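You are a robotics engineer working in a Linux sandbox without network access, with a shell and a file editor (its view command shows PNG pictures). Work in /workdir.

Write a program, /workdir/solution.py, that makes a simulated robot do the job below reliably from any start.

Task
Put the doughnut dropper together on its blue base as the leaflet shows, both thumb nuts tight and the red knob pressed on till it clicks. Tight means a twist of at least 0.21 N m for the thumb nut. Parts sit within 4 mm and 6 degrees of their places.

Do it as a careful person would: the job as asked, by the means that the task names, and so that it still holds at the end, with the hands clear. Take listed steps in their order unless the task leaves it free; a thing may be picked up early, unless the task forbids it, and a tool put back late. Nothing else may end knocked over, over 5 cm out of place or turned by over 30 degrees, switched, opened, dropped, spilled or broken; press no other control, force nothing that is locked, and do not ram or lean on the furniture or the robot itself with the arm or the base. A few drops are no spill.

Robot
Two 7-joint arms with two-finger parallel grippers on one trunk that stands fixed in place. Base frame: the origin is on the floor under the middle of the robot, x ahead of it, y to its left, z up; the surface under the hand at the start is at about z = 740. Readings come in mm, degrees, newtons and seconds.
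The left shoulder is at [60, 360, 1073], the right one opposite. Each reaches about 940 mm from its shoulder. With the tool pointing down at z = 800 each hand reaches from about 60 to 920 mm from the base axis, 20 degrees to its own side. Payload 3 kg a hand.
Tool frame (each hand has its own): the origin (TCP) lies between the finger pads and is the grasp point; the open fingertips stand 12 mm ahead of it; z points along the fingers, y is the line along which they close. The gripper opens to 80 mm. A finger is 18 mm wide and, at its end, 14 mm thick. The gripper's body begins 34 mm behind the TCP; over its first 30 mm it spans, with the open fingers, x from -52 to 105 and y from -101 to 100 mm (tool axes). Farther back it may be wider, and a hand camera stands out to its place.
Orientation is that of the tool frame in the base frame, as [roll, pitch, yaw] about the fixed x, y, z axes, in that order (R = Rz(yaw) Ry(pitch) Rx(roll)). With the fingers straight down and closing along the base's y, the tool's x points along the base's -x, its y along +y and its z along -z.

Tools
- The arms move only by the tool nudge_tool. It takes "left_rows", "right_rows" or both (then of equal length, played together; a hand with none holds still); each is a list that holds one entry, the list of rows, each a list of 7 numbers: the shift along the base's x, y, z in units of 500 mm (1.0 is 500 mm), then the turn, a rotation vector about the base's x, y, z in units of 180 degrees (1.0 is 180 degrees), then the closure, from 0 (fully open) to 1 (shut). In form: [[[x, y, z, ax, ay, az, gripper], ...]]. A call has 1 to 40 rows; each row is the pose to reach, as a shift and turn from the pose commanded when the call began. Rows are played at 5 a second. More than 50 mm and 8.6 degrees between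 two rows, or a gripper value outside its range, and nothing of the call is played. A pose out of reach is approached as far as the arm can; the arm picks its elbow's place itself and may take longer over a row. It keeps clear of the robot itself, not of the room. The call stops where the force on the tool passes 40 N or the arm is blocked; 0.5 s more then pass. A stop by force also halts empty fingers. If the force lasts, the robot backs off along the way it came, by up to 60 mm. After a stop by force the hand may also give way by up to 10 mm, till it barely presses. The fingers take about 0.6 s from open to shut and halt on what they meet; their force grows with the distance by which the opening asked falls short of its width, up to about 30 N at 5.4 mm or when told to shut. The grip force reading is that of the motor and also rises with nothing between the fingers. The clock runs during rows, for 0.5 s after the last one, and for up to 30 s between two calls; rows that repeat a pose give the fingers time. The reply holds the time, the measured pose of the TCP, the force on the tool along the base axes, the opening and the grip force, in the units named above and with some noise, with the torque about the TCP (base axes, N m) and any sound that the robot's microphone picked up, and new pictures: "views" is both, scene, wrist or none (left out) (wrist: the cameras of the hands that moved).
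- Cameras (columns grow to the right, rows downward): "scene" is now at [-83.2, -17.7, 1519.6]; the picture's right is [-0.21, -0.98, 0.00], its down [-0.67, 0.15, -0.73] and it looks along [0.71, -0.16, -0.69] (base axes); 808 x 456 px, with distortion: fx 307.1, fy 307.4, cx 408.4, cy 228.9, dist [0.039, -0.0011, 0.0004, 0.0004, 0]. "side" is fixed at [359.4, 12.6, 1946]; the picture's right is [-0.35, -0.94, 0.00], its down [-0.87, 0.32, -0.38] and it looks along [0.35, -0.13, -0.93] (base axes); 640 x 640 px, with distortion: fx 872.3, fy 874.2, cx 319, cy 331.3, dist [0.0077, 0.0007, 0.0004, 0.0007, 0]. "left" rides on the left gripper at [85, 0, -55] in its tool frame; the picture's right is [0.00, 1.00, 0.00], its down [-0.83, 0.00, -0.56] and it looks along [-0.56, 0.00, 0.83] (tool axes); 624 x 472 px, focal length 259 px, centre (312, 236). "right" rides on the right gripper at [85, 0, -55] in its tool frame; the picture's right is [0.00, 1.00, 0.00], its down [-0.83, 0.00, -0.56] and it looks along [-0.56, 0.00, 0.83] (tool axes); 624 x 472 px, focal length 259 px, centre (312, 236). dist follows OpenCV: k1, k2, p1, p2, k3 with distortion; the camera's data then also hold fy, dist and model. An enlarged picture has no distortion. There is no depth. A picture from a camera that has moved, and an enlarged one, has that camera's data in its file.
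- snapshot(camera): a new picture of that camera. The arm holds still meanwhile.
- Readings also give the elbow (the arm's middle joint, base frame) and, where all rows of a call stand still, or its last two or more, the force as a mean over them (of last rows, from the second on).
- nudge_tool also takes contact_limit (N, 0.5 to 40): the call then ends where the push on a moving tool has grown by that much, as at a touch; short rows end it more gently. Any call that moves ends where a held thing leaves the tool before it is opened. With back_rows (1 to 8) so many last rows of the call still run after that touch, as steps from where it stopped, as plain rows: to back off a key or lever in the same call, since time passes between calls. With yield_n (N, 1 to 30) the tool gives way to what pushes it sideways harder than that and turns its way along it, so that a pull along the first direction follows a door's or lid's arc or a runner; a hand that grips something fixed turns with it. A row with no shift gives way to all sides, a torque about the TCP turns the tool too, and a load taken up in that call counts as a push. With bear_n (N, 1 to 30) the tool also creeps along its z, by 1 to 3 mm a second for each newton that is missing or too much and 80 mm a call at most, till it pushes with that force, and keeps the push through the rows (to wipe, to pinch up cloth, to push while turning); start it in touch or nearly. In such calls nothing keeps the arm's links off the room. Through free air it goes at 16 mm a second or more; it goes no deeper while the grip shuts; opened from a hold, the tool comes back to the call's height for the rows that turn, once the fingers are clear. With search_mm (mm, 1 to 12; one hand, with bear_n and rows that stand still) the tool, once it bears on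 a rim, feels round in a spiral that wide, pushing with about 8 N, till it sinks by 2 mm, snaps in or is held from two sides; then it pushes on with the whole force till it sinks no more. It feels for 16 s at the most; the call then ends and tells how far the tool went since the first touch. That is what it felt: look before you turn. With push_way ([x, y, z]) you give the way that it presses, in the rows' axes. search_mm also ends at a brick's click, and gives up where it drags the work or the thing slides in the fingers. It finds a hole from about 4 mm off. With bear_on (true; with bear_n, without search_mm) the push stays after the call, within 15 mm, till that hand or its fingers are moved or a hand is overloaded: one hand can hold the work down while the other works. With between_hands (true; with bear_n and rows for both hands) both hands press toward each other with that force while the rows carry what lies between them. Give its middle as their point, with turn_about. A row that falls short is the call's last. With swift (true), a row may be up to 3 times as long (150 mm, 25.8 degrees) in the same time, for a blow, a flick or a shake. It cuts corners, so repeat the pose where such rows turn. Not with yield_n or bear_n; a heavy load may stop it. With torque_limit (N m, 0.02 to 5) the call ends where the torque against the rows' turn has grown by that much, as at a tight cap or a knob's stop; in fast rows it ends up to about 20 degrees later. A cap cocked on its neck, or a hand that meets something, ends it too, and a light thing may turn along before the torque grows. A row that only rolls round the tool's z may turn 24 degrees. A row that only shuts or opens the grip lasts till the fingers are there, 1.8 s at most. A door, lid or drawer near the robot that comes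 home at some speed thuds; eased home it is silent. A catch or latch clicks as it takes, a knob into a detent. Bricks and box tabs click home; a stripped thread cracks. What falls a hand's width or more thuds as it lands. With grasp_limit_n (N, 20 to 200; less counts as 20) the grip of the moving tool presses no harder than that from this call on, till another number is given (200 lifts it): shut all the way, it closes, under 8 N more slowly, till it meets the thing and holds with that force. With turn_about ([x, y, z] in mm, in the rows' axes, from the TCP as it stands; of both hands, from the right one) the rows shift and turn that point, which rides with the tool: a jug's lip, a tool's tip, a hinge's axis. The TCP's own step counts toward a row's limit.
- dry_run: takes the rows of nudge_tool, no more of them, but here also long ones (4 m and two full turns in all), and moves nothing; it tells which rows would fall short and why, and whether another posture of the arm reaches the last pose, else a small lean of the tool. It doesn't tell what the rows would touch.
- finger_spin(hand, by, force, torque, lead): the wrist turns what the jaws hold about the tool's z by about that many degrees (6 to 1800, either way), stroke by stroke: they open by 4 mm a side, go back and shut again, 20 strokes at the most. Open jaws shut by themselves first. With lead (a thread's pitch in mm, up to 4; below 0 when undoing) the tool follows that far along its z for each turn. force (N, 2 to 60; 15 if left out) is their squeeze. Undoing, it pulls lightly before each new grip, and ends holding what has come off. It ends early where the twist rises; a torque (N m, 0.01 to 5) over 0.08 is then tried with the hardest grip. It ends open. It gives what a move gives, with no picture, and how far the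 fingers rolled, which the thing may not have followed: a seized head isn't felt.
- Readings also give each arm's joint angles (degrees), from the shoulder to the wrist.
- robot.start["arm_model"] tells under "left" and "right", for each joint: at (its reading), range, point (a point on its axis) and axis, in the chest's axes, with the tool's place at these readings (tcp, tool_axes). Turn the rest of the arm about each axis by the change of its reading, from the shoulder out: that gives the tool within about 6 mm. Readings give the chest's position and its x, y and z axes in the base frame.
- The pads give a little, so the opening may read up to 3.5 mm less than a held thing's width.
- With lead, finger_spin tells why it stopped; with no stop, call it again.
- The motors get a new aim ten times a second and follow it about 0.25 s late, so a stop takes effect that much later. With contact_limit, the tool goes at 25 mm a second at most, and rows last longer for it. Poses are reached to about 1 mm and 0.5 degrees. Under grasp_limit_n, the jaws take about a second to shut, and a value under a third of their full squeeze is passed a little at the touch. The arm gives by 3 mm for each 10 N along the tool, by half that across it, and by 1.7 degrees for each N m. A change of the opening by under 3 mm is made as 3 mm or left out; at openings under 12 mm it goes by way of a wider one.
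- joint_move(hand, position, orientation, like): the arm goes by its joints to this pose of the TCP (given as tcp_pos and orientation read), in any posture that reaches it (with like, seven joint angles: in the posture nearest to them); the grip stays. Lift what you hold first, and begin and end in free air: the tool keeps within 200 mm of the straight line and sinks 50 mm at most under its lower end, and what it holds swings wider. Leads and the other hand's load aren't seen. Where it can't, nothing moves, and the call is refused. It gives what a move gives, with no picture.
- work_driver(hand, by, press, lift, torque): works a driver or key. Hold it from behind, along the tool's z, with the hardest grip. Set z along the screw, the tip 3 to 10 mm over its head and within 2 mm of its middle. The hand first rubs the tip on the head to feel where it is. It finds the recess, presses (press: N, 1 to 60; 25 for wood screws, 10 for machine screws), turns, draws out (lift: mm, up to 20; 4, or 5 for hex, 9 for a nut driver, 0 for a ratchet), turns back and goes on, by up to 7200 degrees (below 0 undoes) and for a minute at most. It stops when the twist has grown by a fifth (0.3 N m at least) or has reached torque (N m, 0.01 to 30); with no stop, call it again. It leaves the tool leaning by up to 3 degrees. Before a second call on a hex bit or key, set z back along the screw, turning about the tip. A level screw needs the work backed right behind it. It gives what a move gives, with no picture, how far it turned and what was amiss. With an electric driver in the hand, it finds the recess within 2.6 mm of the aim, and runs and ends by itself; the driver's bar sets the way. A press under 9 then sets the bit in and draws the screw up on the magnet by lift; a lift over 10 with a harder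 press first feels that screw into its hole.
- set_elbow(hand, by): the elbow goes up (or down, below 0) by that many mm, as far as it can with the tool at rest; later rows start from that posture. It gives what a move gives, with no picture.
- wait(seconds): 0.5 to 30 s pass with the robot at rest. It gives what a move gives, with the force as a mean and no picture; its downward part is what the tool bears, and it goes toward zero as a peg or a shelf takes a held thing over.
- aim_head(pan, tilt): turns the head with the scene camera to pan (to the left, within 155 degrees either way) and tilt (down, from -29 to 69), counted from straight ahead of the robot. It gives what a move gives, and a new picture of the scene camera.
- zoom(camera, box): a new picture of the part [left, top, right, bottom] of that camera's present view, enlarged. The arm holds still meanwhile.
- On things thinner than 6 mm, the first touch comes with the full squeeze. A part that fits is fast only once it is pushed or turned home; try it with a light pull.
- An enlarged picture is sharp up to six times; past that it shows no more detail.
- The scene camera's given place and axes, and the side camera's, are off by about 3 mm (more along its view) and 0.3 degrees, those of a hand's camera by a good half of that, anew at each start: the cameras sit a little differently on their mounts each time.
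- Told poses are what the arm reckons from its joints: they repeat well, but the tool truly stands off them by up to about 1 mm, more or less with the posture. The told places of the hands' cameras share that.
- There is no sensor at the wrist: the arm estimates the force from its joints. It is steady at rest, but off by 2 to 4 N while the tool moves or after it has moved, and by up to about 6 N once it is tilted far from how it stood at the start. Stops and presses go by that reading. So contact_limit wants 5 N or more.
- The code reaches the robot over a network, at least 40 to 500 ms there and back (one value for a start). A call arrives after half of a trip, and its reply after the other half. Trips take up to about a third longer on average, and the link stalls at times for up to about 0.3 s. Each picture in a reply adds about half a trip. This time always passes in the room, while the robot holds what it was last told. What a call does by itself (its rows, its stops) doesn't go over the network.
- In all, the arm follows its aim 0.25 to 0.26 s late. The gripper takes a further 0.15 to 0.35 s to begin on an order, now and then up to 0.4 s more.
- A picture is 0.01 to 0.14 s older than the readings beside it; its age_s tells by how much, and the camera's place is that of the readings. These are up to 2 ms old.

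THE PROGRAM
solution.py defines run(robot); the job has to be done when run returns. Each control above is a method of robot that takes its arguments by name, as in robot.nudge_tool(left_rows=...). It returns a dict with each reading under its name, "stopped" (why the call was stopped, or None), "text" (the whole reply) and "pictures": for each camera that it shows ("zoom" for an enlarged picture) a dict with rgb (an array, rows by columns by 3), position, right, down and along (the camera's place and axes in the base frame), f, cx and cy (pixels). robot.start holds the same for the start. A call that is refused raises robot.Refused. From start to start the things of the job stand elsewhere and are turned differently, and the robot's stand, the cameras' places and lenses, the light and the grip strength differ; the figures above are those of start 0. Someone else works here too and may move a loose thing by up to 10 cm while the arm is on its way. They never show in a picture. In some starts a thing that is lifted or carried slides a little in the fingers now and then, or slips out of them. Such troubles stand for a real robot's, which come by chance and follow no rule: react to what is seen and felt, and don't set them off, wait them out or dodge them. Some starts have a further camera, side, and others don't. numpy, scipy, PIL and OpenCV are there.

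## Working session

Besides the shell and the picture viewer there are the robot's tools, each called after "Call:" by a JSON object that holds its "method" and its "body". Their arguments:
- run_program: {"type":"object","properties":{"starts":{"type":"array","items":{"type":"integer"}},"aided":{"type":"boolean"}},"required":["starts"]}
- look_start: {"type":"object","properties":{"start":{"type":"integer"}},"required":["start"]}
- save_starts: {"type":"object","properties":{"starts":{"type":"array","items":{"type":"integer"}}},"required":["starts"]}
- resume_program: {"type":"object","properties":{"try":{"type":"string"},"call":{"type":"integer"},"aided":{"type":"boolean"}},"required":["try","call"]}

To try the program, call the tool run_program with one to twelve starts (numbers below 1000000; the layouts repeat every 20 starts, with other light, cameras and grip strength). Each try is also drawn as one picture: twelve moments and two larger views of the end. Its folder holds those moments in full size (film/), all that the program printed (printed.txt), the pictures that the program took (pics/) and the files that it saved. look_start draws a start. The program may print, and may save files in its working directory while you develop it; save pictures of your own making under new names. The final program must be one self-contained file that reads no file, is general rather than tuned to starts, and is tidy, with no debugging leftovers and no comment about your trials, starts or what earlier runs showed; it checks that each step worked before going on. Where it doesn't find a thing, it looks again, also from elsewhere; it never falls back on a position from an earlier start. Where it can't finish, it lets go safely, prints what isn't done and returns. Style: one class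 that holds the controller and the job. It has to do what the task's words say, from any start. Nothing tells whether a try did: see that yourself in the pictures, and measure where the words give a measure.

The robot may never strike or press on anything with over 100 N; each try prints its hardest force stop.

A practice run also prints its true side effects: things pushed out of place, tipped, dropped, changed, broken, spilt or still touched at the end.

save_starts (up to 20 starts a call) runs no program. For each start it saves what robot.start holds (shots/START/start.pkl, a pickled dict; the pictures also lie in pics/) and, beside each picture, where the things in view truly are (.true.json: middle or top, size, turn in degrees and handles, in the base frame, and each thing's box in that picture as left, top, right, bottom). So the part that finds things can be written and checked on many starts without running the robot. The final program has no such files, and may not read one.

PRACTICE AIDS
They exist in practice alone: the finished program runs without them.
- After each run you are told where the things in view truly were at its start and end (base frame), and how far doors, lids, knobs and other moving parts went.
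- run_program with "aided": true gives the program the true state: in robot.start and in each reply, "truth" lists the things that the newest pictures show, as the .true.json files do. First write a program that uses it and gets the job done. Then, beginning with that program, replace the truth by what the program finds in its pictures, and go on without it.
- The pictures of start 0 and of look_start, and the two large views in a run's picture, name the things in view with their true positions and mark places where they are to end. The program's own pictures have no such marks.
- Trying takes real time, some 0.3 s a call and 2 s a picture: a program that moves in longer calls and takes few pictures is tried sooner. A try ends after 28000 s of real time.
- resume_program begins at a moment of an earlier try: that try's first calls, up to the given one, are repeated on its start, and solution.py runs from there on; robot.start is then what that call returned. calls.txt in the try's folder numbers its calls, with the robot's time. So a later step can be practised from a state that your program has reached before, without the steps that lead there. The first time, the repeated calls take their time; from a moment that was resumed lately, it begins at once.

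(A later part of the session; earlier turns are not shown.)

Call:
{"method": "run_program", "body": {"starts": [144,145,146,147,148,149,150,151,152,153,154,155], "aided": true}}

```text
start 144: the program ran to its end; ended at 943 s after 398 calls; force stops 0; side effects: none; picture: runs/049_start144/film.png
truly, at the start (base frame, mm): dropper base middle [762.0, -126.0, 807.0], turned -88.0 degrees; drip pan middle [704.0, 163.0, 764.0], turned -88.0 degrees; bridge plate middle [711.0, -382.0, 770.0], turned -88.0 degrees; forming sleeve middle [801.0, -295.0, 774.0], turned -88.0 degrees; batter hopper middle [830.0, 131.0, 795.0], turned -88.0 degrees; dropper plunger middle [831.0, -449.0, 839.0], turned 2.0 degrees; spacer tube middle [747.0, 29.0, 787.0], turned -88.0 degrees; spacer tube middle [807.0, 31.0, 787.0], turned -88.0 degrees; plunger knob middle [803.0, -375.0, 766.0], turned -178.0 degrees; thumb nut middle [681.0, 72.0, 760.0], turned -178.0 degrees; thumb nut middle [683.0, 12.0, 760.0], turned -178.0 degrees
truly, at the end (base frame, mm): dropper base middle [762.0, -126.0, 807.0], turned -88.0 degrees; drip pan middle [761.0, -125.0, 779.0], turned 35.0 degrees; bridge plate middle [761.0, -126.0, 841.0], turned 92.0 degrees; forming sleeve middle [801.0, -295.0, 774.0], turned -88.0 degrees; batter hopper middle [830.0, 131.0, 795.0], turned -88.0 degrees; dropper plunger middle [831.0, -449.0, 839.0], turned 2.0 degrees; spacer tube middle [764.0, -206.0, 802.0], turned 100.0 degrees; spacer tube middle [760.0, -46.0, 802.0], turned -136.0 degrees; plunger knob middle [803.0, -375.0, 766.0], turned -178.0 degrees; thumb nut middle [681.0, 72.0, 760.0], turned -178.0 degrees; thumb nut middle [683.0, 12.0, 760.0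], turned -178.0 degrees; doughnut dropper board middle [822.0, -124.0, 762.0], turned -88.0 degrees; leaflet middle [1112.0, -177.0, 873.0], turned -91.0 degrees
Trouble in the task to fit the drip pan: it slipped out of the fingers.
Trouble in the task to fit the spacer tube: it slipped out of the fingers.
Trouble in the task to fit the spacer tube: it slipped out of the fingers.
Trouble in the task to fit the bridge plate: it slipped out of the fingers.
The dropper is put together.

start 145: the program ran to its end; ended at 601 s after 267 calls; force stops 0; side effects: none; picture: runs/049_start145/film.png
truly, at the start (base frame, mm): dropper base middle [776.0, -119.0, 807.0], turned -90.0 degrees; drip pan middle [728.0, 171.0, 764.0], turned -90.0 degrees; bridge plate middle [717.0, -374.0, 770.0], turned -90.0 degrees; forming sleeve middle [811.0, -289.0, 774.0], turned -90.0 degrees; batter hopper middle [852.0, 135.0, 795.0], turned -90.0 degrees; dropper plunger middle [835.0, -445.0, 839.0], turned 0.0 degrees; spacer tube middle [767.0, 36.0, 787.0], turned -90.0 degrees; spacer tube middle [827.0, 35.0, 787.0], turned -90.0 degrees; plunger knob middle [810.0, -369.0, 766.0], turned 180.0 degrees; thumb nut middle [702.0, 81.0, 760.0], turned 180.0 degrees; thumb nut middle [702.0, 21.0, 760.0], turned 180.0 degrees; doughnut dropper board middle [836.0, -120.0, 762.0], turned -90.0 degrees
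truly, at the end (base frame, mm): dropper base middle [776.0, -119.0, 807.0], turned -90.0 degrees; drip pan middle [776.0, -120.0, 779.0], turned -136.0 degrees; bridge plate middle [717.0, -374.0, 770.0], turned -90.0 degrees; forming sleeve middle [811.0, -289.0, 774.0], turned -90.0 degrees; batter hopper middle [852.0, 135.0, 795.0], turned -90.0 degrees; dropper plunger middle [835.0, -445.0, 839.0], turned 0.0 degrees; spacer tube middle [776.0, -199.0, 802.0], turned -121.0 degrees; spacer tube middle [758.0, 10.0, 762.0], turned -104.0 degrees; plunger knob middle [810.0, -369.0, 766.0], turned 180.0 degrees; thumb nut middle [702.0, 81.0, 760.0], turned 180.0 degrees; thumb nut middle [702.0, 22.0, 760.0], turned 173.0 degrees
Trouble in the task to fit the spacer tube: it slipped out of the fingers.
Trouble in the task to fit the spacer tube: something is in the hand's way.
Trouble in the task to fit the spacer tube: no hand can get at it.
Trouble in the task to fit the spacer tube: no hand can get at it.
Trouble in the task to fit the spacer tube: no hand can get at it.
Trouble in the task to fit the spacer tube: no hand can get at it.
Trouble in the task to fit the spacer tube: no hand can get at it.
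Trouble in the task to fit the spacer tube: no hand can get at it.
Not done: fit the spacer tube, fit the bridge plate, fit the thumb nut, tighten the thumb nut, fit the thumb nut, tighten the thumb nut, fit the forming sleeve

start 146: the program ran to its end; ended at 1195 s after 523 calls; force stops 0; side effects: none; picture: runs/049_start146/film.png
truly, at the start (base frame, mm): dropper base middle [757.0, -121.0, 807.0], turned -90.0 degrees; drip pan middle [704.0, 169.0, 764.0], turned -90.0 degrees; bridge plate middle [701.0, -376.0, 770.0], turned -90.0 degrees; forming sleeve middle [793.0, -290.0, 774.0], turned -90.0 degrees; batter hopper middle [830.0, 135.0, 795.0], turned -90.0 degrees; dropper plunger middle [819.0, -445.0, 839.0], turned 0.0 degrees; spacer tube middle [745.0, 34.0, 787.0], turned -90.0 degrees; spacer tube middle [805.0, 35.0, 787.0], turned -90.0 degrees; plunger knob middle [794.0, -370.0, 766.0], turned -180.0 degrees; thumb nut middle [680.0, 79.0, 760.0], turned -180.0 degrees; thumb nut middle [681.0, 19.0, 760.0], turned -180.0 degrees; doughnut dropper board middle [817.0, -120.0, 762.0], turned -90.0 degrees
truly, at the end (base frame, mm): dropper base middle [756.0, -121.0, 807.0], turned -90.0 degrees; drip pan middle [756.0, -120.0, 779.0], turned -117.0 degrees; bridge plate middle [757.0, -120.0, 841.0], turned -90.0 degrees; forming sleeve middle [757.0, -120.0, 834.0], turned -44.0 degrees; batter hopper middle [757.0, -120.0, 887.0], turned 19.0 degrees; dropper plunger middle [819.0, -445.0, 839.0], turned 0.0 degrees; spacer tube middle [757.0, -41.0, 802.0], turned -170.0 degrees; spacer tube middle [757.0, -201.0, 802.0], turned -59.0 degrees; plunger knob middle [794.0, -370.0, 766.0],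 turned -180.0 degrees; thumb nut middle [756.0, -41.0, 860.0], turned 92.0 degrees; thumb nut middle [757.0, -201.0, 860.0], turned 121.0 degrees; doughnut dropper board middle [817.0, -120.0, 762.0], turned -90.0 degrees; leaflet middle [1093.0, -172.0, 873.0], turned -90.0 degrees
Trouble in the task to fit the spacer tube: it slipped out of the fingers.
Trouble in the task to fit the spacer tube: the arm was stopped in row 6 (right hand): the arm was blocked (forearm on something outside); the commanded pose is now the measured one.
Trouble in the task to fit the thumb nut: it slipped out of the fingers.
Trouble in the task to fit the batter hopper: it slipped out of the fingers.
The dropper is put together.

start 147: the program ran to its end; ended at 766 s after 341 calls; force stops 0; side effects: drop bridge is still touched; picture: runs/049_start147/film.png
truly, at the start (base frame, mm): dropper base middle [775.0, -129.0, 807.0], turned -90.0 degrees; drip pan middle [723.0, 161.0, 764.0], turned -90.0 degrees; bridge plate middle [718.0, -384.0, 770.0], turned -90.0 degrees; forming sleeve middle [811.0, -298.0, 774.0], turned -90.0 degrees; batter hopper middle [848.0, 127.0, 795.0], turned -90.0 degrees; dropper plunger middle [837.0, -453.0, 839.0], turned 0.0 degrees; spacer tube middle [764.0, 26.0, 787.0], turned -90.0 degrees; spacer tube middle [824.0, 27.0, 787.0], turned -90.0 degrees; plunger knob middle [811.0, -378.0, 766.0], turned -180.0 degrees; thumb nut middle [698.0, 71.0, 760.0], turned -180.0 degrees; thumb nut middle [699.0, 11.0, 760.0], turned -180.0 degrees
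truly, at the end (base frame, mm): dropper base middle [775.0, -129.0, 807.0], turned -90.0 degrees; drip pan middle [776.0, -129.0, 779.0], turned -134.0 degrees; bridge plate middle [775.0, -128.0, 903.0], turned -88.0 degrees; forming sleeve middle [811.0, -298.0, 774.0], turned -90.0 degrees; batter hopper middle [848.0, 127.0, 795.0], turned -90.0 degrees; dropper plunger middle [837.0, -453.0, 839.0], turned 0.0 degrees; spacer tube middle [776.0, -209.0, 802.0], turned -120.0 degrees; spacer tube middle [774.0, -49.0, 802.0], turned -150.0 degrees; plunger knob middle [811.0, -378.0, 766.0], turned -180.0 degrees; thumb nut middle [698.0, 71.0, 760.0], turned -180.0 degrees; thumb nut middle [699.0, 11.0, 760.0], turned -180.0 degrees; doughnut dropper board middle [835.0, -128.0, 762.0], turned -90.0 degrees; leaflet middle [1110.0, -128.0, 873.0], turned -90.0 degrees
Trouble in the task to fit the bridge plate: it slipped out of the fingers.
Trouble in the task to fit the bridge plate: it doesn't go into its place.
CRASH

start 148: the program ran to its end; ended at 1402 s after 566 calls; force stops 0; side effects: none; picture: runs/049_start148/film.png
truly, at the start (base frame, mm): dropper base middle [745.0, -125.0, 807.0], turned -92.0 degrees; drip pan middle [706.0, 167.0, 764.0], turned -92.0 degrees; bridge plate middle [678.0, -378.0, 770.0], turned -92.0 degrees; forming sleeve middle [774.0, -296.0, 774.0], turned -92.0 degrees; batter hopper middle [830.0, 127.0, 795.0], turned -92.0 degrees; dropper plunger middle [793.0, -452.0, 839.0], turned -2.0 degrees; spacer tube middle [741.0, 30.0, 787.0], turned -92.0 degrees; spacer tube middle [801.0, 28.0, 787.0], turned -92.0 degrees; plunger knob middle [771.0, -376.0, 766.0], turned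 178.0 degrees; thumb nut middle [678.0, 78.0, 760.0], turned 178.0 degrees; thumb nut middle [676.0, 18.0, 760.0], turned 178.0 degrees; doughnut dropper board middle [805.0, -127.0, 762.0], turned -92.0 degrees
truly, at the end (base frame, mm): dropper base middle [745.0, -125.0, 807.0], turned -92.0 degrees; drip pan middle [745.0, -125.0, 779.0], turned -144.0 degrees; bridge plate middle [746.0, -126.0, 841.0], turned -92.0 degrees; forming sleeve middle [746.0, -126.0, 834.0], turned 70.0 degrees; batter hopper middle [536.0, -166.0, 783.0], turned 176.0 degrees; dropper plunger middle [793.0, -452.0, 839.0], turned -2.0 degrees; spacer tube middle [743.0, -205.0, 802.0], turned -109.0 degrees; spacer tube middle [749.0, -45.0, 802.0], turned 141.0 degrees; plunger knob middle [771.0, -376.0, 766.0], turned 178.0 degrees; thumb nut middle [748.0, -45.0, 860.0], turned 177.0 degrees; thumb nut middle [742.0, -205.0, 860.0], turned 115.0 degrees; doughnut dropper board middle [805.0, -127.0, 762.0], turned -92.0 degrees; leaflet middle [1095.0, -130.0, 873.0], turned -89.0 degrees
truly, parts that move: pedal bin lid turns from 0 (shut) to 94 (open) degrees: -0 at the start, -0 to -0 on the way, -0 at the end
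Trouble in the task to fit the drip pan: it slipped out of the fingers.
Trouble in the task to fit the spacer tube: it slipped out of the fingers.
Trouble in the task to fit the forming sleeve: it slipped out of the fingers.
The dropper is put together.

start 149: the program ran to its end; ended at 839 s after 315 calls; force stops 0; side effects: none; picture: runs/049_start149/film.png
truly, at the start (base frame, mm): dropper base middle [734.0, -122.0, 807.0], turned -93.0 degrees; drip pan middle [702.0, 170.0, 764.0], turned -93.0 degrees; bridge plate middle [661.0, -373.0, 770.0], turned -93.0 degrees; forming sleeve middle [759.0, -294.0, 774.0], turned -93.0 degrees; batter hopper middle [824.0, 128.0, 795.0], turned -93.0 degrees; dropper plunger middle [775.0, -450.0, 839.0], turned -3.0 degrees; spacer tube middle [734.0, 33.0, 787.0], turned -93.0 degrees; spacer tube middle [794.0, 29.0, 787.0], turned -93.0 degrees; plunger knob middle [754.0, -374.0, 766.0], turned 177.0 degrees; thumb nut middle [671.0, 82.0, 760.0], turned 177.0 degrees; thumb nut middle [668.0, 22.0, 760.0], turned 177.0 degrees; doughnut dropper board middle [794.0, -126.0, 762.0], turned -93.0 degrees
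truly, at the end (base frame, mm): dropper base middle [734.0, -122.0, 807.0], turned -93.0 degrees; drip pan middle [733.0, -121.0, 779.0], turned -122.0 degrees; bridge plate middle [735.0, -123.0, 841.0], turned -94.0 degrees; forming sleeve middle [759.0, -294.0, 774.0], turned -93.0 degrees; batter hopper middle [824.0, 128.0, 795.0], turned -93.0 degrees; dropper plunger middle [775.0, -450.0, 839.0], turned -3.0 degrees; spacer tube middle [730.0, -202.0, 802.0], turned -148.0 degrees; spacer tube middle [740.0, -43.0, 802.0], turned -143.0 degrees; plunger knob middle [754.0, -374.0, 766.0], turned 177.0 degrees; thumb nut middle [671.0, 82.0, 760.0], turned 177.0 degrees; thumb nut middle [668.0, 22.0, 760.0], turned 177.0 degrees; doughnut dropper board middle [794.0, -126.0, 762.0], turned -93.0 degrees; leaflet middle [1108.0, -139.0, 873.0], turned -96.0 degrees
truly, parts that move: pedal bin lid turns from 0 (shut) to 94 (open) degrees: -0 at the start, -0 to -0 on the way, -0 at the end
Trouble in the task to fit the spacer tube: it slipped out of the fingers.
Trouble in the task to fit the spacer tube: it slipped out of the fingers.
Trouble in the task to fit the bridge plate: it slipped out of the fingers.
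The dropper is put together.

start 150: the program ran to its end; ended at 1392 s after 452 calls; force stops 0; side effects: none; picture: runs/049_start150/film.png
truly, at the start (base frame, mm): dropper base middle [761.0, -125.0, 807.0], turned -89.0 degrees; drip pan middle [707.0, 164.0, 764.0], turned -89.0 degrees; bridge plate middle [706.0, -381.0, 770.0], turned -89.0 degrees; forming sleeve middle [798.0, -295.0, 774.0], turned -89.0 degrees; batter hopper middle [832.0, 131.0, 795.0], turned -89.0 degrees; dropper plunger middle [825.0, -449.0, 839.0], turned 1.0 degrees; spacer tube middle [749.0, 30.0, 787.0], turned -89.0 degrees; spacer tube middle [809.0, 30.0, 787.0], turned -89.0 degrees; plunger knob middle [799.0, -375.0, 766.0], turned -179.0 degrees; thumb nut middle [683.0, 74.0, 760.0], turned -179.0 degrees; thumb nut middle [684.0, 14.0, 760.0], turned -179.0 degrees
truly, at the end (base frame, mm): dropper base middle [761.0, -125.0, 807.0], turned -89.0 degrees; drip pan middle [760.0, -125.0, 779.0], turned -118.0 degrees; bridge plate middle [760.0, -126.0, 841.0], turned -89.0 degrees; forming sleeve middle [798.0, -295.0, 774.0], turned -89.0 degrees; batter hopper middle [832.0, 131.0, 795.0], turned -89.0 degrees; dropper plunger middle [825.0, -449.0, 839.0], turned 1.0 degrees; spacer tube middle [762.0, -205.0, 802.0], turned -104.0 degrees; spacer tube middle [760.0, -45.0, 802.0], turned -149.0 degrees; plunger knob middle [799.0, -375.0, 766.0], turned -179.0 degrees; thumb nut middle [762.0, -205.0, 860.0], turned 167.0 degrees; thumb nut middle [734.0, -210.0, 775.0], turned -17.0 degrees
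Trouble in the task to fit the thumb nut: it slipped out of the fingers.
Trouble in the task to fit the thumb nut: something is in the hand's way.
Trouble in the task to fit the thumb nut: something is in the hand's way.
Trouble in the task to fit the thumb nut: something is in the hand's way.
Trouble in the task to fit the thumb nut: no hand can get at it.
Trouble in the task to fit the thumb nut: no hand can get at it.
Trouble in the task to fit the thumb nut: no hand can get at it.
Trouble in the task to fit the thumb nut: no hand can get at it.
Trouble in the task to fit the thumb nut: no hand can get at it.
Trouble in the task to fit the thumb nut: no hand can get at it.
Trouble in the task to fit the thumb nut: no hand can get at it.
Trouble in the task to fit the thumb nut: no hand can get at it.
Trouble in the task to fit the thumb nut: no hand can get at it.
Not done: fit the thumb nut, tighten the thumb nut, fit the forming sleeve

start 151: the program ran to its end; ended at 1802 s after 594 calls; force stops 0; side effects: none; picture: runs/049_start151/film.png
truly, at the start (base frame, mm): dropper base middle [749.0, -119.0, 807.0], turned -92.0 degrees; drip pan middle [708.0, 173.0, 764.0], turned -92.0 degrees; bridge plate middle [682.0, -372.0, 770.0], turned -92.0 degrees; forming sleeve middle [778.0, -290.0, 774.0], turned -92.0 degrees; batter hopper middle [832.0, 134.0, 795.0], turned -92.0 degrees; dropper plunger middle [798.0, -445.0, 839.0], turned -2.0 degrees; spacer tube middle [744.0, 37.0, 787.0], turned -92.0 degrees; spacer tube middle [804.0, 35.0, 787.0], turned -92.0 degrees; plunger knob middle [775.0, -370.0, 766.0], turned 178.0 degrees; thumb nut middle [680.0, 84.0, 760.0], turned 178.0 degrees; thumb nut middle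 [678.0, 24.0, 760.0], turned 178.0 degrees; doughnut dropper board middle [808.0, -121.0, 762.0], turned -92.0 degrees
truly, at the end (base frame, mm): dropper base middle [748.0, -119.0, 807.0], turned -92.0 degrees; drip pan middle [748.0, -119.0, 779.0], turned -124.0 degrees; bridge plate middle [749.0, -119.0, 841.0], turned -92.0 degrees; forming sleeve middle [748.0, -119.0, 834.0], turned 39.0 degrees; batter hopper middle [517.0, -124.0, 792.0], turned 170.0 degrees; dropper plunger middle [470.0, -142.0, 754.0], turned 96.0 degrees; spacer tube middle [745.0, -199.0, 802.0], turned -115.0 degrees; spacer tube middle [751.0, -39.0, 802.0], turned -155.0 degrees; plunger knob middle [775.0, -370.0, 766.0], turned 178.0 degrees; thumb nut middle [751.0, -39.0, 860.0], turned 177.0 degrees; thumb nut middle [746.0, -199.0, 860.0], turned 116.0 degrees
truly, parts that move: pedal bin lid turns from 0 (shut) to 94 (open) degrees: -0 at the start, -0 to -0 on the way, -0 at the end
Trouble in the task to fit the forming sleeve: it slipped out of the fingers.
Trouble in the task to fit the batter hopper: it slipped out of the fingers.
Trouble in the task to fit the plunger: it slipped out of the fingers.
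CRASH

start 152: the program ran to its end; ended at 1385 s after 503 calls; force stops 0; side effects: none; picture: runs/049_start152/film.png
truly, at the start (base frame, mm): dropper base middle [765.0, -124.0, 807.0], turned -91.0 degrees; drip pan middle [719.0, 166.0, 764.0], turned -91.0 degrees; bridge plate middle [704.0, -378.0, 770.0], turned -91.0 degrees; forming sleeve middle [798.0, -295.0, 774.0], turned -91.0 degrees; batter hopper middle [843.0, 130.0, 795.0], turned -91.0 degrees; dropper plunger middle [821.0, -450.0, 839.0], turned -1.0 degrees; spacer tube middle [757.0, 31.0, 787.0], turned -91.0 degrees; spacer tube middle [817.0, 30.0, 787.0], turned -91.0 degrees; plunger knob middle [797.0, -375.0, 766.0], turned 179.0 degrees; thumb nut middle [692.0, 77.0, 760.0], turned 179.0 degrees; thumb nut middle [692.0, 17.0, 760.0], turned 179.0 degrees
truly, at the end (base frame, mm): dropper base middle [765.0, -124.0, 807.0], turned -91.0 degrees; drip pan middle [766.0, -124.0, 779.0], turned -136.0 degrees; bridge plate middle [765.0, -125.0, 841.0], turned 89.0 degrees; forming sleeve middle [766.0, -125.0, 834.0], turned -122.0 degrees; batter hopper middle [932.0, -117.0, 795.0], turned -109.0 degrees; dropper plunger middle [821.0, -450.0, 839.0], turned -1.0 degrees; spacer tube middle [764.0, -205.0, 802.0], turned -122.0 degrees; spacer tube middle [766.0, -45.0, 802.0], turned -120.0 degrees; plunger knob middle [797.0, -375.0, 766.0], turned 179.0 degrees; thumb nut middle [766.0, -44.0, 860.0], turned 179.0 degrees; thumb nut middle [764.0, -204.0, 860.0], turned 118.0 degrees
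Trouble in the task to fit the spacer tube: it slipped out of the fingers.
Trouble in the task to fit the bridge plate: it slipped out of the fingers.
Trouble in the task to fit the batter hopper: it slipped out of the fingers.
Trouble in the task to fit the batter hopper: no hand can get at it.
Trouble in the task to fit the batter hopper: no hand can get at it.
Trouble in the task to fit the batter hopper: no hand can get at it.
Trouble in the task to fit the batter hopper: no hand can get at it.
Trouble in the task to fit the batter hopper: no hand can get at it.
Trouble in the task to fit the batter hopper: no hand can get at it.
Trouble in the task to fit the batter hopper: no hand can get at it.
Not done: fit the batter hopper

start 153: the program ran to its end; ended at 1110 s after 482 calls; force stops 0; side effects: none; picture: runs/049_start153/film.png
truly, at the start (base frame, mm): dropper base middle [772.0, -121.0, 807.0], turned -90.0 degrees; drip pan middle [723.0, 169.0, 764.0], turned -90.0 degrees; bridge plate middle [712.0, -376.0, 770.0], turned -90.0 degrees; forming sleeve middle [806.0, -292.0, 774.0], turned -90.0 degrees; batter hopper middle [848.0, 133.0, 795.0], turned -90.0 degrees; dropper plunger middle [830.0, -447.0, 839.0], turned 0.0 degrees; spacer tube middle [762.0, 34.0, 787.0], turned -90.0 degrees; spacer tube middle [822.0, 33.0, 787.0], turned -90.0 degrees; plunger knob middle [805.0, -372.0, 766.0], turned 180.0 degrees; thumb nut middle [697.0, 79.0, 760.0], turned 180.0 degrees; thumb nut middle [697.0, 19.0, 760.0], turned 180.0 degrees
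truly, at the end (base frame, mm): dropper base middle [771.0, -122.0, 807.0], turned -90.0 degrees; drip pan middle [771.0, -122.0, 779.0], turned -134.0 degrees; bridge plate middle [772.0, -121.0, 841.0], turned -90.0 degrees; forming sleeve middle [771.0, -121.0, 834.0], turned -46.0 degrees; batter hopper middle [771.0, -121.0, 887.0], turned -76.0 degrees; dropper plunger middle [771.0, -121.0, 898.0], turned 90.0 degrees; spacer tube middle [771.0, -202.0, 802.0], turned -16.0 degrees; spacer tube middle [772.0, -42.0, 802.0], turned -152.0 degrees; plunger knob middle [806.0, -372.0, 766.0], turned 180.0 degrees; thumb nut middle [771.0, -42.0, 860.0], turned 164.0 degrees; thumb nut middle [771.0, -202.0, 860.0], turned 150.0 degrees; doughnut dropper board middle [832.0, -122.0, 762.0], turned -90.0 degrees; leaflet middle [1109.0, -127.0, 873.0], turned -91.0 degrees
truly, parts that move: pedal bin lid turns from 0 (shut) to 94 (open) degrees: -0 at the start, -0 to -0 on the way, -0 at the end
Trouble in the task to fit the spacer tube: it slipped out of the fingers.
Trouble in the task to fit the thumb nut: it slipped out of the fingers.
Trouble in the task to fit the plunger: it slipped out of the fingers.
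The dropper is put together.

start 154: the program ran to its end; ended at 1496 s after 628 calls; force stops 0; side effects: none; picture: runs/049_start154/film.png
truly, at the start (base frame, mm): dropper base middle [746.0, -122.0, 807.0], turned -91.0 degrees; drip pan middle [702.0, 169.0, 764.0], turned -91.0 degrees; bridge plate middle [682.0, -376.0, 770.0], turned -91.0 degrees; forming sleeve middle [777.0, -292.0, 774.0], turned -91.0 degrees; batter hopper middle [826.0, 132.0, 795.0], turned -91.0 degrees; dropper plunger middle [799.0, -448.0, 839.0], turned -1.0 degrees; spacer tube middle [739.0, 33.0, 787.0], turned -91.0 degrees; spacer tube middle [799.0, 32.0, 787.0], turned -91.0 degrees; plunger knob middle [776.0, -372.0, 766.0], turned 179.0 degrees; thumb nut middle [675.0, 80.0, 760.0], turned 179.0 degrees; thumb nut middle [674.0, 20.0, 760.0], turned 179.0 degrees
truly, at the end (base frame, mm): dropper base middle [748.0, -122.0, 807.0], turned -90.0 degrees; drip pan middle [748.0, -121.0, 779.0], turned -152.0 degrees; bridge plate middle [748.0, -121.0, 841.0], turned -90.0 degrees; forming sleeve middle [748.0, -121.0, 834.0], turned 71.0 degrees; batter hopper middle [748.0, -120.0, 887.0], turned 142.0 degrees; dropper plunger middle [799.0, -448.0, 839.0], turned -1.0 degrees; spacer tube middle [747.0, -202.0, 802.0], turned -107.0 degrees; spacer tube middle [747.0, -42.0, 802.0], turned -152.0 degrees; plunger knob middle [776.0, -372.0, 766.0], turned 179.0 degrees; thumb nut middle [748.0, -42.0, 860.0], turned 179.0 degrees; thumb nut middle [747.0, -202.0, 860.0], turned 119.0 degrees; doughnut dropper board middle [806.0, -123.0, 762.0], turned -91.0 degrees; leaflet middle [1104.0, -165.0, 873.0], turned -88.0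 degrees
truly, parts that move: pedal bin lid turns from 0 (shut) to 94 (open) degrees: -0 at the start, -0 to -0 on the way, -0 at the end
Trouble in the task to fit the bridge plate: it slipped out of the fingers.
Trouble in the task to fit the forming sleeve: it slipped out of the fingers.
Trouble in the task to fit the batter hopper: it slipped out of the fingers.
Trouble in the task to fit the batter hopper: no hand can bring it on from where it is.
The dropper is put together.

start 155: the program ran to its end; ended at 1641 s after 580 calls; force stops 0; side effects: drop plunger is still touched; picture: runs/049_start155/film.png
truly, at the start (base frame, mm): dropper base middle [762.0, -127.0, 807.0], turned -91.0 degrees; drip pan middle [716.0, 164.0, 764.0], turned -91.0 degrees; bridge plate middle [701.0, -381.0, 770.0], turned -91.0 degrees; forming sleeve middle [795.0, -297.0, 774.0], turned -91.0 degrees; batter hopper middle [841.0, 127.0, 795.0], turned -91.0 degrees; dropper plunger middle [818.0, -453.0, 839.0], turned -1.0 degrees; spacer tube middle [754.0, 28.0, 787.0], turned -91.0 degrees; spacer tube middle [814.0, 27.0, 787.0], turned -91.0 degrees; plunger knob middle [794.0, -377.0, 766.0], turned 179.0 degrees; thumb nut middle [690.0, 74.0, 760.0], turned 179.0 degrees; thumb nut middle [689.0, 14.0, 760.0], turned 179.0 degrees
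truly, at the end (base frame, mm): dropper base middle [762.0, -127.0, 807.0], turned -91.0 degrees; drip pan middle [761.0, -127.0, 779.0], turned -104.0 degrees; bridge plate middle [763.0, -128.0, 841.0], turned -91.0 degrees; forming sleeve middle [763.0, -129.0, 834.0], turned -45.0 degrees; batter hopper middle [763.0, -128.0, 887.0], turned -63.0 degrees; dropper plunger middle [816.0, 84.0, 835.0], turned -104.0 degrees; spacer tube middle [762.0, -207.0, 802.0], turned -122.0 degrees; spacer tube middle [764.0, -47.0, 802.0], turned -61.0 degrees; plunger knob middle [794.0, -377.0, 766.0], turned 179.0 degrees; thumb nut middle [763.0, -47.0, 860.0], turned 31.0 degrees; thumb nut middle [761.0, -207.0, 860.0], turned -152.0 degrees; doughnut dropper board middle [822.0, -128.0, 762.0], turned -91.0 degrees; leaflet middle [1110.0, -128.0, 873.0], turned -90.0 degrees
Trouble in the task to fit the drip pan: it slipped out of the fingers.
Trouble in the task to fit the thumb nut: it slipped out of the fingers.
Trouble in the task to fit the plunger: it slipped out of the fingers.
CRASH
```

```bash
cd /workdir; for n in 147 151 155; do echo == $n; grep -A14 CRASH runs/049_start$n/out.txt | tail -4 | cut -c1-150; done; echo; grep -nE "INJECT|TROUBLE|STAGE|TRUTH|-> .*final" runs/049_start146/out.txt | cut -c1-190 | sed -n 1,22p; n=$(grep -m1 -n "leant" runs/049_start146/out.txt | cut -d: -f1); sed -n "$((n-8)),$((n+1))p" runs/049_start146/out.txt | tr -s ' ' | cut -c1-230
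```

```text
== 147
    task()
    ~~~~^^
  File "/workdir/prog.py", line 1635, in build
    self.mount(step)
== 151
    self.survey()
    ~~~~~~~~~~~^^
  File "/workdir/devrun.py", line 122, in g
    try: r=o(a,*x,**k)
== 155
    task()
    ~~~~^^
  File "/workdir/prog.py", line 1635, in build
    self.mount(step)

45:[23]      -> right final cost 1.22 w 3.5 lift 0 yaw/lean (-270, 17) (61, 17) [664.9 171.4 773.7] [720.9 -99.4 789.1]
55:[31]      -> right final cost 1.21 w 3.5 lift 0 yaw/lean (90, 17) (61, 17) [663.  170.2 773.4] [720.9 -99.4 789.1]
73:[45]      -> right final cost 0.95 w  lift 0 yaw/lean (-270, 18) (61, 18) [663.8 169.1 817.2] [ 720.9 -100.   789.1]
91:[56]      -> right final cost 1.5 w 22 lift 0 yaw/lean (60, -10) (46, -10) [746.2  35.4 818.1] [ 756.5 -200.   833.6]
95:[58]      -> right final cost 1.49 w 22 lift 0 yaw/lean (60, -10) (46, -10) [744.7  35.  817.9] [ 756.5 -200.   833.6]
113:[72]      -> right final cost 1.25 w  lift 0 yaw/lean (60, -9) (31, -9) [744.6  35.7 862. ] [ 757.  -199.3  833.5]
115:[73]    INJECT drop {'step': 1, 'near': 53, 'at': np.float64(442.26155391798125)}
118:[75]    TROUBLE it slipped out of the fingers
178:[100]      -> right final cost 8.58 w 22 lift 0 yaw/lean (-187, 42) (46, -50) [ 633.7 -198.4  766.2] [ 754.4 -202.1  831.9]
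188:[108]      -> right final cost 8.59 w 22 lift 0 yaw/lean (-187, 42) (46, -50) [ 633.6 -198.8  765.5] [ 754.4 -202.1  831.9]
198:[114]      -> right final cost 6.17 w  lift 0 yaw/lean (-187, 43) (46, -49) [ 633.7 -199.5  810.7] [ 754.7 -201.8  832. ]
205:[120]    TROUBLE the arm was stopped in row 6 (right hand): the arm was blocked (forearm on something outside); the commanded pose is now the measured one
209:[121]     -> right STAGE tilt 0 cost 2.84 w  lift 0 yaw/lean (53, -43) (-255, -49) [ 657.1 -202.4  883.3] [580.6 175.2 804.7]
270:[158]      -> right final cost 2.68 w 22 lift 0 yaw/lean (30, -20) (76, -20) [805.4  35.8 817.9] [ 756.7 -201.1  833.4]
275:[161]      -> right final cost 2.65 w 22 lift 0 yaw/lean (30, -20) (76, -20) [804.   35.3 817.7] [ 756.7 -201.1  833.4]
287:[169]      -> right final cost 1.88 w  lift 0 yaw/lean (30, -20) (60, -20) [804.1  35.1 861.8] [ 756.2 -200.8  833. ]
314:[189]      -> right final cost 1.12 w 22 lift 0 yaw/lean (59, 0) (46, 0) [579.6 177.9 806.3] [755.6 -39.4 833.9]
322:[195]      -> right final cost 1.12 w 22 lift 0 yaw/lean (59, 0) (46, 0) [580.  178.2 805.7] [755.6 -39.4 833.9]
334:[203]      -> right final cost 1.11 w  lift 0 yaw/lean (59, 0) (46, 0) [580.2 178.5 850.9] [755.9 -38.9 834.2]
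357:[219]      -> right final cost 0.31 w 70 lift 0 yaw/lean (-270, 0) (-270, 0) [ 700.5 -375.6  773.4] [ 756.2 -119.3  844.2]
366:[226]      -> right final cost 0.31 w 70 lift 0 yaw/lean (-269, 0) (-270, 0) [ 701.1 -375.   773.1] [ 756.2 -119.3  844.2]
376:[232]      -> right final cost 0.14 w  lift 0 yaw/lean (-269, 1) (-270, 1) [ 700.3 -375.   818.1] [ 756.1 -119.   843.7]
[114] bring spacer tube (real 458s)
[114] plan spacer tube (real 458s)
[114] -> right final cost 6.17 w lift 0 yaw/lean (-187, 43) (46, -49) [ 633.7 -199.5 810.7] [ 754.7 -201.8 832. ]
[115] . nudge_tool r 6 t 249.5 [ 638.9 -199.4 822.9] o 21.2 F [-0.4, 3.3, -2.0] q [ 28 30 -11 121 -59 25 -77] elb [ 268 -269 1307] 
[116] . nudge_tool r 6 t 251.3 [ 643.6 -200.9 830.5] o 21.2 F [0.0, 2.7, -0.4] q [ 16 29 1 118 -30 29 -81] elb [ 277 -298 1309] 
[117] . nudge_tool r 6 t 253.1 [ 648. -200.4 838.5] o 21.2 F [-0.5, 3.4, 0.6] q [ 2 29 13 119 -4 26 -84] elb [ 283 -335 1311] 
[118] . nudge_tool r 6 t 254.9 [ 652.3 -201.3 845.8] o 21.2 F [-0.9, 3.5, 0.5] q [-18 31 32 124 24 15 -90] elb [ 286 -387 1307] 
[119] . set_elbow r {'by': 100} t 256.0 [ 652.4 -201.5 845.8] o 21.2 F [-2.1, 2.6, 0.3] q [ -7 29 22 122 37 18 -100] elb [ 282 -356 1313] right hand out of reach, approached as far as the arm can: row 1
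[120] . nudge_tool r 6 t 258.0 [ 656.8 -201.6 851.6] o 21.2 F [-1.4, 3.5, 0.0] q [ -34 41 54 120 78 -1 -131] elb [ 301 -441 1278] the right forearm leant on something, up to 31 N | stops so far: 1 | stopped in row 6 (right hand): 
[120] TROUBLE the arm was stopped in row 6 (right hand): the arm was blocked (forearm on something outside); the commanded pose is now the measured one
```

```bash
cd /workdir; for n in 145 150; do echo == $n; grep -E "INJECT|TROUBLE|STAGE|TRUTH|TOUCH|make_way|-> .*final|-> inspect" runs/049_start$n/out.txt | tr -s ' ' | sed -E 's/ q \[.*elb \[[^]]*\]//' | cut -c1-170 | sed -n '/INJECT/,$p' | head -42; done
```

```text
== 145
[99] INJECT drop {'step': 2, 'near': 41, 'at': np.float64(145.05190395819818)}
[101] TROUBLE it slipped out of the fingers
[112] -> inspect False
[128] -> inspect True
[128] -> right final cost 12.32 w 22 lift 0 yaw/lean (-17, -40) (-210, 50) [723.9 21.4 766.6] [774.3 -37.2 832.3]
[132] -> right final cost 12.63 w 22 lift 0 yaw/lean (-17, -40) (-225, 50) [721.4 22.4 768.7] [773.3 -34.8 834.2]
[135] . nudge_tool r 5 {'contact_limit': 7} t 302.7 [715.5 23.2 777.8] o 36.2 F [-0.8, -2.5, 0.6] stopped in row 5 (right hand): TOUCH
[135] TRUTH moved spacer tube [757.0, 11.0, 762.0] yaw -104.0 tilt 90
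[135] TRUTH moved thumb nut [704.0, 16.0, 764.0] yaw -170.0 tilt 41
[136] . nudge_tool r 3 {'contact_limit': 7} t 303.9 [719.1 24.2 777. ] o 35.9 F [-0.8, -1.7, -0.3] stopped in row 3 (right hand): TOUCH
[136] TRUTH moved thumb nut [707.0, 17.0, 764.0] yaw -171.0 tilt 45
[137] . nudge_tool r 2 {'contact_limit': 7} t 305.2 [721.3 21.4 771.8] o 36.2 F [-0.1, -1.8, -0.4] stopped in row 2 (right hand): TOUCH
[138] . nudge_tool r 1 {'contact_limit': 7} t 306.4 [721.1 21.5 771.7] o 36.2 F [0.0, -2.3, 1.0] stopped in row 1 (right hand): TOUCH
[139] TRUTH moved thumb nut [702.0, 22.0, 760.0] yaw 173.0 tilt 0
[139] TROUBLE something is in the hand's way
[157] -> inspect True
[157] make_way spacer tube (real 681s)
[157] TROUBLE no hand can get at it
[175] -> inspect True
[175] make_way spacer tube (real 752s)
[175] TROUBLE no hand can get at it
[199] -> inspect True
[199] make_way spacer tube (real 825s)
[199] TROUBLE no hand can get at it
[223] -> inspect True
[223] make_way spacer tube (real 910s)
[223] TROUBLE no hand can get at it
[242] -> inspect True
[242] -> right final cost 11.21 w 22 lift 0 yaw/lean (-194, 50) (75, -40) [727.4 18.2 768. ] [776.2 -44.1 835.2]
[257] TROUBLE no hand can get at it
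[267] make_way spacer tube (real 1038s)
[267] TROUBLE no hand can get at it
== 150
[173] INJECT drop {'step': 4, 'near': 6, 'at': np.float64(443.15474476626065)}
[175] TROUBLE it slipped out of the fingers
[190] -> inspect False
[199] -> inspect False
[211] -> inspect True
[211] -> right STAGE tilt 90 cost 22.3 w 28 lift 0 yaw/lean (30, -40) (-225, 50) [ 729.3 -212.4 779.5] [602.8 -64.6 758.8]
[219] -> right STAGE tilt 90 cost 22.31 w 28 lift 0 yaw/lean (30, -40) (-225, 50) [ 729.2 -212.5 779.1] [602.8 -64.6 758.8]
[224] . nudge_tool r 6 {'contact_limit': 7} t 585.6 [ 728.3 -212.9 781.8] o 42.2 F [-1.1, -2.5, 4.3] stopped in row 6 (right hand): TOUCH
[225] . nudge_tool r 1 {'contact_limit': 7} t 586.9 [ 727.8 -212.1 782.1] o 42.0 F [-0.9, -0.5, 1.6] stopped in row 1 (right hand): TOUCH
[226] TROUBLE something is in the hand's way
[241] -> inspect True
[241] -> right STAGE tilt 90 cost 26.38 w 28 lift 0 yaw/lean (30, -40) (-225, 50) [ 729.2 -212.6 779.4] [602.8 -64.6 758.8]
[248] -> right STAGE tilt 90 cost 26.38 w 28 lift 0 yaw/lean (30, -40) (-225, 50) [ 729.6 -212.5 779. ] [602.8 -64.6 758.8]
[253] . nudge_tool r 6 {'contact_limit': 7} t 689.9 [ 727.6 -213.3 782.2] o 42.0 F [0.0, -1.1, 1.3] stopped in row 6 (right hand): TOUCH
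[254] . nudge_tool r 1 {'contact_limit': 7} t 691.2 [ 727.8 -213.5 782.2] o 42.0 F [-0.5, -0.9, 2.6] stopped in row 1 (right hand): TOUCH
[255] TROUBLE something is in the hand's way
[268] -> inspect True
[268] -> right STAGE tilt 90 cost 30.37 w 28 lift 0 yaw/lean (30, -40) (-225, 50) [ 729.4 -212.7 779.4] [602.8 -64.6 758.8]
[275] -> right STAGE tilt 90 cost 30.38 w 28 lift 0 yaw/lean (30, -40) (-225, 50) [ 729.5 -212.5 779. ] [602.8 -64.6 758.8]
[280] . nudge_tool r 5 {'contact_limit': 7} t 789.3 [ 728.3 -213.2 782. ] o 42.2 F [0.4, -0.5, 1.6] stopped in row 5 (right hand): TOUCH
[281] . nudge_tool r 1 {'contact_limit': 7} t 790.8 [ 728.3 -213.3 782. ] o 42.0 F [-0.4, -0.4, 2.9] stopped in row 1 (right hand): TOUCH
[282] TROUBLE something is in the hand's way
[297] -> inspect True
[297] -> right STAGE tilt 90 cost 34.39 w 28 lift 0 yaw/lean (30, -40) (-225, 50) [ 729.5 -212.4 778.9] [602.8 -64.6 758.8]
[304] TROUBLE no hand can get at it
[309] -> right final cost 0.02 w 28 lift 0 yaw/lean (45, 0) (31, 0) [684. 74.8 766.6] [ 761.6 -205.5 866.7]
[312] -> right final cost 0.02 w 28 lift 0 yaw/lean (45, 0) (31, 0) [683.4 73.7 767. ] [ 761.6 -205.5 866.7]
[320] -> right final cost 0.01 w lift 0 yaw/lean (45, 1) (31, 1) [682.7 73.8 811.1] [ 761.5 -205.4 866.7]
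[330] . nudge_tool r 4 {'contact_limit': 7} t 942.5 [ 761.2 -204.7 877.7] o 26.8 F [2.0, -2.6, 1.3] stopped in row 3 (right hand): TOUCH
[331] . nudge_tool r 3 {'contact_limit': 7} t 944.2 [ 762.2 -205.1 866.9] o 26.8 F [-0.2, 0.4, 2.7] stopped in row 3 (right hand): TOUCH
[337] make_way thumb nut (real 2102s)
[337] TROUBLE no hand can get at it
[352] -> inspect True
[352] make_way thumb nut (real 2201s)
[352] TROUBLE no hand can get at it
[367] -> inspect True
[367] make_way thumb nut (real 2292s)
[367] TROUBLE no hand can get at it
[382] -> inspect True
[382] make_way thumb nut (real 2379s)
[382] TROUBLE no hand can get at it
[397] -> inspect True
```

```bash
cd /workdir; grep -h "Error" runs/049_start1{47,51,55}/out.txt | cut -c1-100; grep -E "INJECT|TROUBLE|STAGE|TRUTH|TOUCH|make_way|-> .*final|-> inspect|fit bridge.*\[[0-9]+\] sup|fit base|real [0-9]+s" runs/049_start147/out.txt | tr -s ' ' | sed -E 's/ q \[.*elb \[[^]]*\]//; s/ \| .*//; s/stopped in row//' | cut -c1-150 | sed -n '/-> inspect True/,$p' | grep -v "follow_held\| plan " | head -75
```

```text
ValueError: not enough values to unpack (expected 2, got 0)
    if time.time()-S.t0>cap: raise TimeoutError('cap')
TimeoutError: cap
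    if time.time()-S.t0>cap: raise TimeoutError('cap')
TimeoutError: cap
[140] -> inspect True
[140] mount bridge plate (real 556s)
[140] take bridge plate (real 557s)
[140] -> right final cost 6.34 w 11.2 lift 0 yaw/lean (-80, -43) (-270, -10) [ 729.1 -122.3 802.8] [ 746.1 -130.1 850.5]
[155] fit bridge plate [155] sup 0.78 [ 713.3 -127.6 777.3] tilt 40.3 d [0.4 0.1 0.3] err [ 0.3 0.4 -0.7] ttilt 41
[155] -> right final cost 6.34 w 11.2 lift 0 yaw/lean (-80, -43) (-270, -10) [ 729.5 -122.1 803.1] [ 746.1 -130.1 850.5]
[179] fit bridge plate [179] sup 0.62 [ 712.6 -128.8 821.8] tilt 40.6 d [-1.1 0. 0.4] err [ 0.6 -0.8 -0.2] ttilt 40
[181] fit bridge plate [181] sup 0.64 [ 712.6 -127.4 867.7] tilt 40.6 d [-0. 0.3 0.1] err [-0.4 -0.4 0.7] ttilt 40
[181] bring bridge plate (real 670s)
[181] -> right final cost 0.34 w lift 0 yaw/lean (-81, -43) (-258, -9) [ 729.5 -122.1 893.2] [ 746.6 -136.4 849.7]
[187] fit bridge plate [187] sup 0.75 [ 774.9 -130.3 902.9] tilt 1.3 d [-0.8 -1.4 0.8] err [-1.1 -1.3 0.9] ttilt 0
[187] -> right final cost 0.37 w lift 0 yaw/lean (-267, -11) (-267, -11) [ 746.9 -130.8 909.9] [ 746.7 -130.6 849. ]
[189] fit bridge plate [189] sup 0.68 [ 774.8 -128.1 902. ] tilt 0.3 d [-0.1 -0.2 0. ] err [-1.2 -1.1 1. ] ttilt 1
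[189] insert bridge plate (real 738s)
[191] fit base [191] sup 0.74 [ 774.7 -129.4 809. ] tilt 0.0 d [-0.8 -0.8 -0. ] err [-0.3 -0.4 2. ] ttilt 0
[193] fit bridge plate [193] sup 0.72 [ 774.8 -128.1 902.3] tilt 0.2 d [-0. 0. 0.] err [-1.2 -1.1 1.3] ttilt 1
[195] . nudge_tool r 7 {'contact_limit': 7} t 450.4 [ 746.2 -131. 862.4] o 10.1 F [0.8, -1.4, -0.4]  6 (right hand): TOUCH
[196] . nudge_tool r 4 {'contact_limit': 7} t 451.7 [ 746.7 -130.8 862.4] o 10.1 F [-1.2, -0.7, 1.4]  3 (right hand): TOUCH
[199] fit base [199] sup 0.68 [ 774.9 -129.9 809. ] tilt 0.0 d [ 0.2 -0.5 0. ] err [-0.1 -0.9 2. ] ttilt 0
[201] fit bridge plate [201] sup 0.91 [ 775.8 -128.5 902.7] tilt 8.5 d [0.9 0.8 0.4] err [-0.2 -0.5 -0.3] ttilt 9
[205] . nudge_tool r 7 {'contact_limit': 7} t 469.5 [ 745.7 -133.2 856.6] o 10.1 F [-2.1, -0.5, 0.1]  7 (right hand): TOUCH
[206] . nudge_tool r 3 {'contact_limit': 7} t 470.7 [ 745.8 -133.2 856.8] o 10.1 F [-1.8, -1.7, -0.1]  3 (right hand): TOUCH
[209] fit base [209] sup 0.67 [ 776.3 -128.8 809. ] tilt 0.0 d [1.5 1.1 0. ] err [1.3 0.2 2. ] ttilt 0
[211] fit bridge plate [211] sup 0.88 [ 775.3 -128.9 901.8] tilt 0.6 d [ 0.1 0.7 -0.2] err [ 0.3 1.1 -0.2] ttilt 0
[214] . nudge_tool r 7 {'contact_limit': 7} t 486.2 [ 748. -133.4 874.9] o 10.1 F [-0.8, 0.0, 0.2]  3 (right hand): TOUCH
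[215] . nudge_tool r 6 {'contact_limit': 7} t 487.5 [ 748.2 -133.4 874.7] o 10.1 F [-0.1, 0.1, -0.3]  3 (right hand): TOUCH
[218] fit base [218] sup 0.69 [ 776.4 -129. 809. ] tilt 0.0 d [ 0.1 -0.2 0. ] err [ 1.4 -0. 2. ] ttilt 0
[220] fit bridge plate [220] sup 0.87 [ 776.4 -128.5 901.3] tilt 0.6 d [-0. -0. 0.1] err [0.4 0.5 0.3] ttilt 0
[223] . nudge_tool r 7 {'contact_limit': 7} t 503.5 [ 745.6 -133.4 857.1] o 10.1 F [-2.3, -0.3, 1.2]  7 (right hand): TOUCH
[224] . nudge_tool r 3 {'contact_limit': 7} t 504.8 [ 745.7 -133.4 856.2] o 10.1 F [-2.1, 0.0, -1.2]  3 (right hand): TOUCH
[227] fit base [227] sup 0.67 [ 776.6 -129. 809. ] tilt 0.0 d [ 0.2 -0. 0. ] err [ 1.6 -0. 2. ] ttilt 0
[229] fit bridge plate [229] sup 0.88 [ 774.7 -129.4 902.4] tilt 0.8 d [-0.1 -0.5 0.4] err [-0.3 0.6 0.4] ttilt 0
[231] . nudge_tool r 7 {'contact_limit': 7} t 519.4 [ 747. -131.4 865.2] o 10.3 F [-0.8, -0.4, 0.3]  5 (right hand): TOUCH
[232] . nudge_tool r 4 {'contact_limit': 7} t 520.7 [ 747.3 -131.3 865.7] o 10.1 F [-1.3, -1.3, 0.8]  2 (right hand): TOUCH
[235] fit base [235] sup 0.71 [ 776.5 -128.6 809. ] tilt 0.0 d [-0.1 0.4 0. ] err [1.5 0.4 2. ] ttilt 0
[237] fit bridge plate [237] sup 0.9 [ 775.7 -127.9 901.9] tilt 5.3 d [-0.1 -0.3 0.1] err [-0.3 0.1 -0.1] ttilt 6
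[239] . nudge_tool r 7 {'contact_limit': 7} t 534.7 [ 747.6 -134. 873.9] o 10.1 F [-0.5, 1.3, 0.1]  3 (right hand): TOUCH
[240] . nudge_tool r 6 {'contact_limit': 7} t 536.2 [ 747.2 -132.4 869. ] o 10.3 F [-0.2, 1.6, -0.3]  4 (right hand): TOUCH
[241] . nudge_tool r 5 {'contact_limit': 7} t 537.6 [ 747.2 -132.8 866. ] o 10.3 F [-0.5, 3.2, -2.7]  3 (right hand): TOUCH
[242] . nudge_tool r 5 {'contact_limit': 7} t 539.0 [ 747.1 -132.6 864.6] o 10.1 F [-1.3, 2.5, -0.2]  3 (right hand): TOUCH
[243] TROUBLE it doesn't go into its place
[243] free_hands (real 976s)
[244] -> right STAGE tilt 0 cost 2.58 w lift 4 yaw/lean (-267, -23) (-224, -22) [ 747.1 -133.9 939.5] [519.5 145.3 755.5]
[245] set_down (real 996s)
[246] . nudge_tool r 6 {'contact_limit': 6} t 551.8 [519.9 145.3 755.1] o 10.0 F [0.0, 0.6, -0.5]  6 (right hand): TOUCH
[249] inspect bridge plate (real 1003s)
[272] fit bridge plate [259] sup 0.9 [538.6 168. 743.5] tilt 0.4 d [ 0. 0.2 -0.2] err [ 0.6 0. -0.5] ttilt 0
[272] fit bridge plate [272] sup 0.82 [538.5 167.8 743.6] tilt 0.4 d [-0. -0. -0.1] err [ 0.5 -0.2 -0.4] ttilt 0
[272] -> inspect True
[280] survey (real 1094s)
[281] fit base [281] sup 0.87 [ 776.2 -129.4 809.1] tilt 0.0 d [-0.3 -0.8 0.1] err [ 1.2 -0.4 2.1] ttilt 0
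[281] fit bridge plate [281] sup 0.78 [537.8 168.4 743.7] tilt 0.4 d [-0.7 0.5 -0. ] err [-0.2 0.4 -0.3] ttilt 0
[281] mount bridge plate (real 1099s)
[281] take bridge plate (real 1101s)
[281] -> right final cost 2.53 w 28 lift 0 yaw/lean (-44, 0) (-269, 0) [574.4 133. 753.2] [775.3 -78.6 850.5]
[284] fit bridge plate [284] sup 0.99 [538.3 168.3 744.3] tilt 0.4 d [-0.2 0.4 0.6] err [0.3 0.3 0.3] ttilt 0
[284] -> right final cost 2.53 w 28 lift 0 yaw/lean (-44, 0) (-269, 0) [574.1 133.4 753.9] [775.3 -78.6 850.5]
[292] fit bridge plate [292] sup 0.76 [538.2 167.9 789.8] tilt 0.1 d [-0.1 -0.1 -0. ] err [ 0.2 -0.1 0.8] ttilt 0
[292] bring bridge plate (real 1154s)
[292] -> right final cost 0.15 w lift 0 yaw/lean (-44, -1) (-269, 0) [574.2 133.4 800.1] [775.1 -78.7 851.2]
[299] fit bridge plate [299] sup 0.98 [ 776. -129.2 901.2] tilt 0.2 d [-0. -0.1 -0.1] err [ 0. -0.2 0.2] ttilt 0
[299] insert bridge plate (real 1195s)
[301] fit base [301] sup 0.85 [ 776.8 -129.3 809.2] tilt 0.0 d [ 0.3 -0.7 0.2] err [ 1.8 -0.3 2.2] ttilt 0
[303] fit bridge plate [303] sup 0.98 [ 775.7 -129.6 900.9] tilt 0.2 d [ 0. -0. -0.] err [-0.3 -0.6 0.9] ttilt 0
[305] . nudge_tool r 7 {'contact_limit': 7} t 699.2 [775.4 -79.4 863.9] o 27.3 F [-1.3, 1.6, -0.1]  6 (right hand): TOUCH
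[306] . nudge_tool r 4 {'contact_limit': 7} t 700.5 [775.7 -79.4 863.9] o 27.3 F [-2.5, 1.1, -0.3]  3 (right hand): TOUCH
[309] fit base [309] sup 0.8 [ 776.6 -129.3 809.1] tilt 0.0 d [-0.1 0. 0.1] err [ 1.6 -0.3 2.1] ttilt 0
[311] fit bridge plate [311] sup 0.89 [ 776.4 -128.9 906.5] tilt 6.0 d [-0.2 0.1 4.8] err [0.4 0.1 0.5] ttilt 6
[313] . nudge_tool r 7 {'contact_limit': 7} t 715.9 [775.5 -80. 864.6] o 27.4 F [-1.6, 0.2, 0.1]  6 (right hand): TOUCH
[314] . nudge_tool r 4 {'contact_limit': 7} t 717.4 [775.5 -79.3 859.3] o 27.4 F [2.1, 2.2, -0.1]  4 (right hand): TOUCH
[315] . nudge_tool r 3 {'contact_limit': 7} t 718.8 [775.2 -79.4 859.3] o 27.4 F [0.7, 0.5, 0.2]  3 (right hand): TOUCH
[318] fit base [318] sup 0.69 [ 776.7 -129.1 809.1] tilt 0.0 d [0.1 0.2 0. ] err [ 1.7 -0.1 2.1] ttilt 0
[320] fit bridge plate [320] sup 0.81 [ 776.4 -129.7 908.3] tilt 6.9 d [ 0.2 -0.1 6.8] err [ 0.4 -0.7 0.3] ttilt 8
[324] . nudge_tool r 7 {'contact_limit': 7} t 736.6 [775.6 -80.4 860.1] o 27.4 F [-0.2, 0.6, 0.2]  7 (right hand): TOUCH
[325] . nudge_tool r 3 {'contact_limit': 7} t 737.9 [775.5 -80.5 860.1] o 27.4 F [-0.8, 0.8, 0.2]  3 (right hand): TOUCH
```

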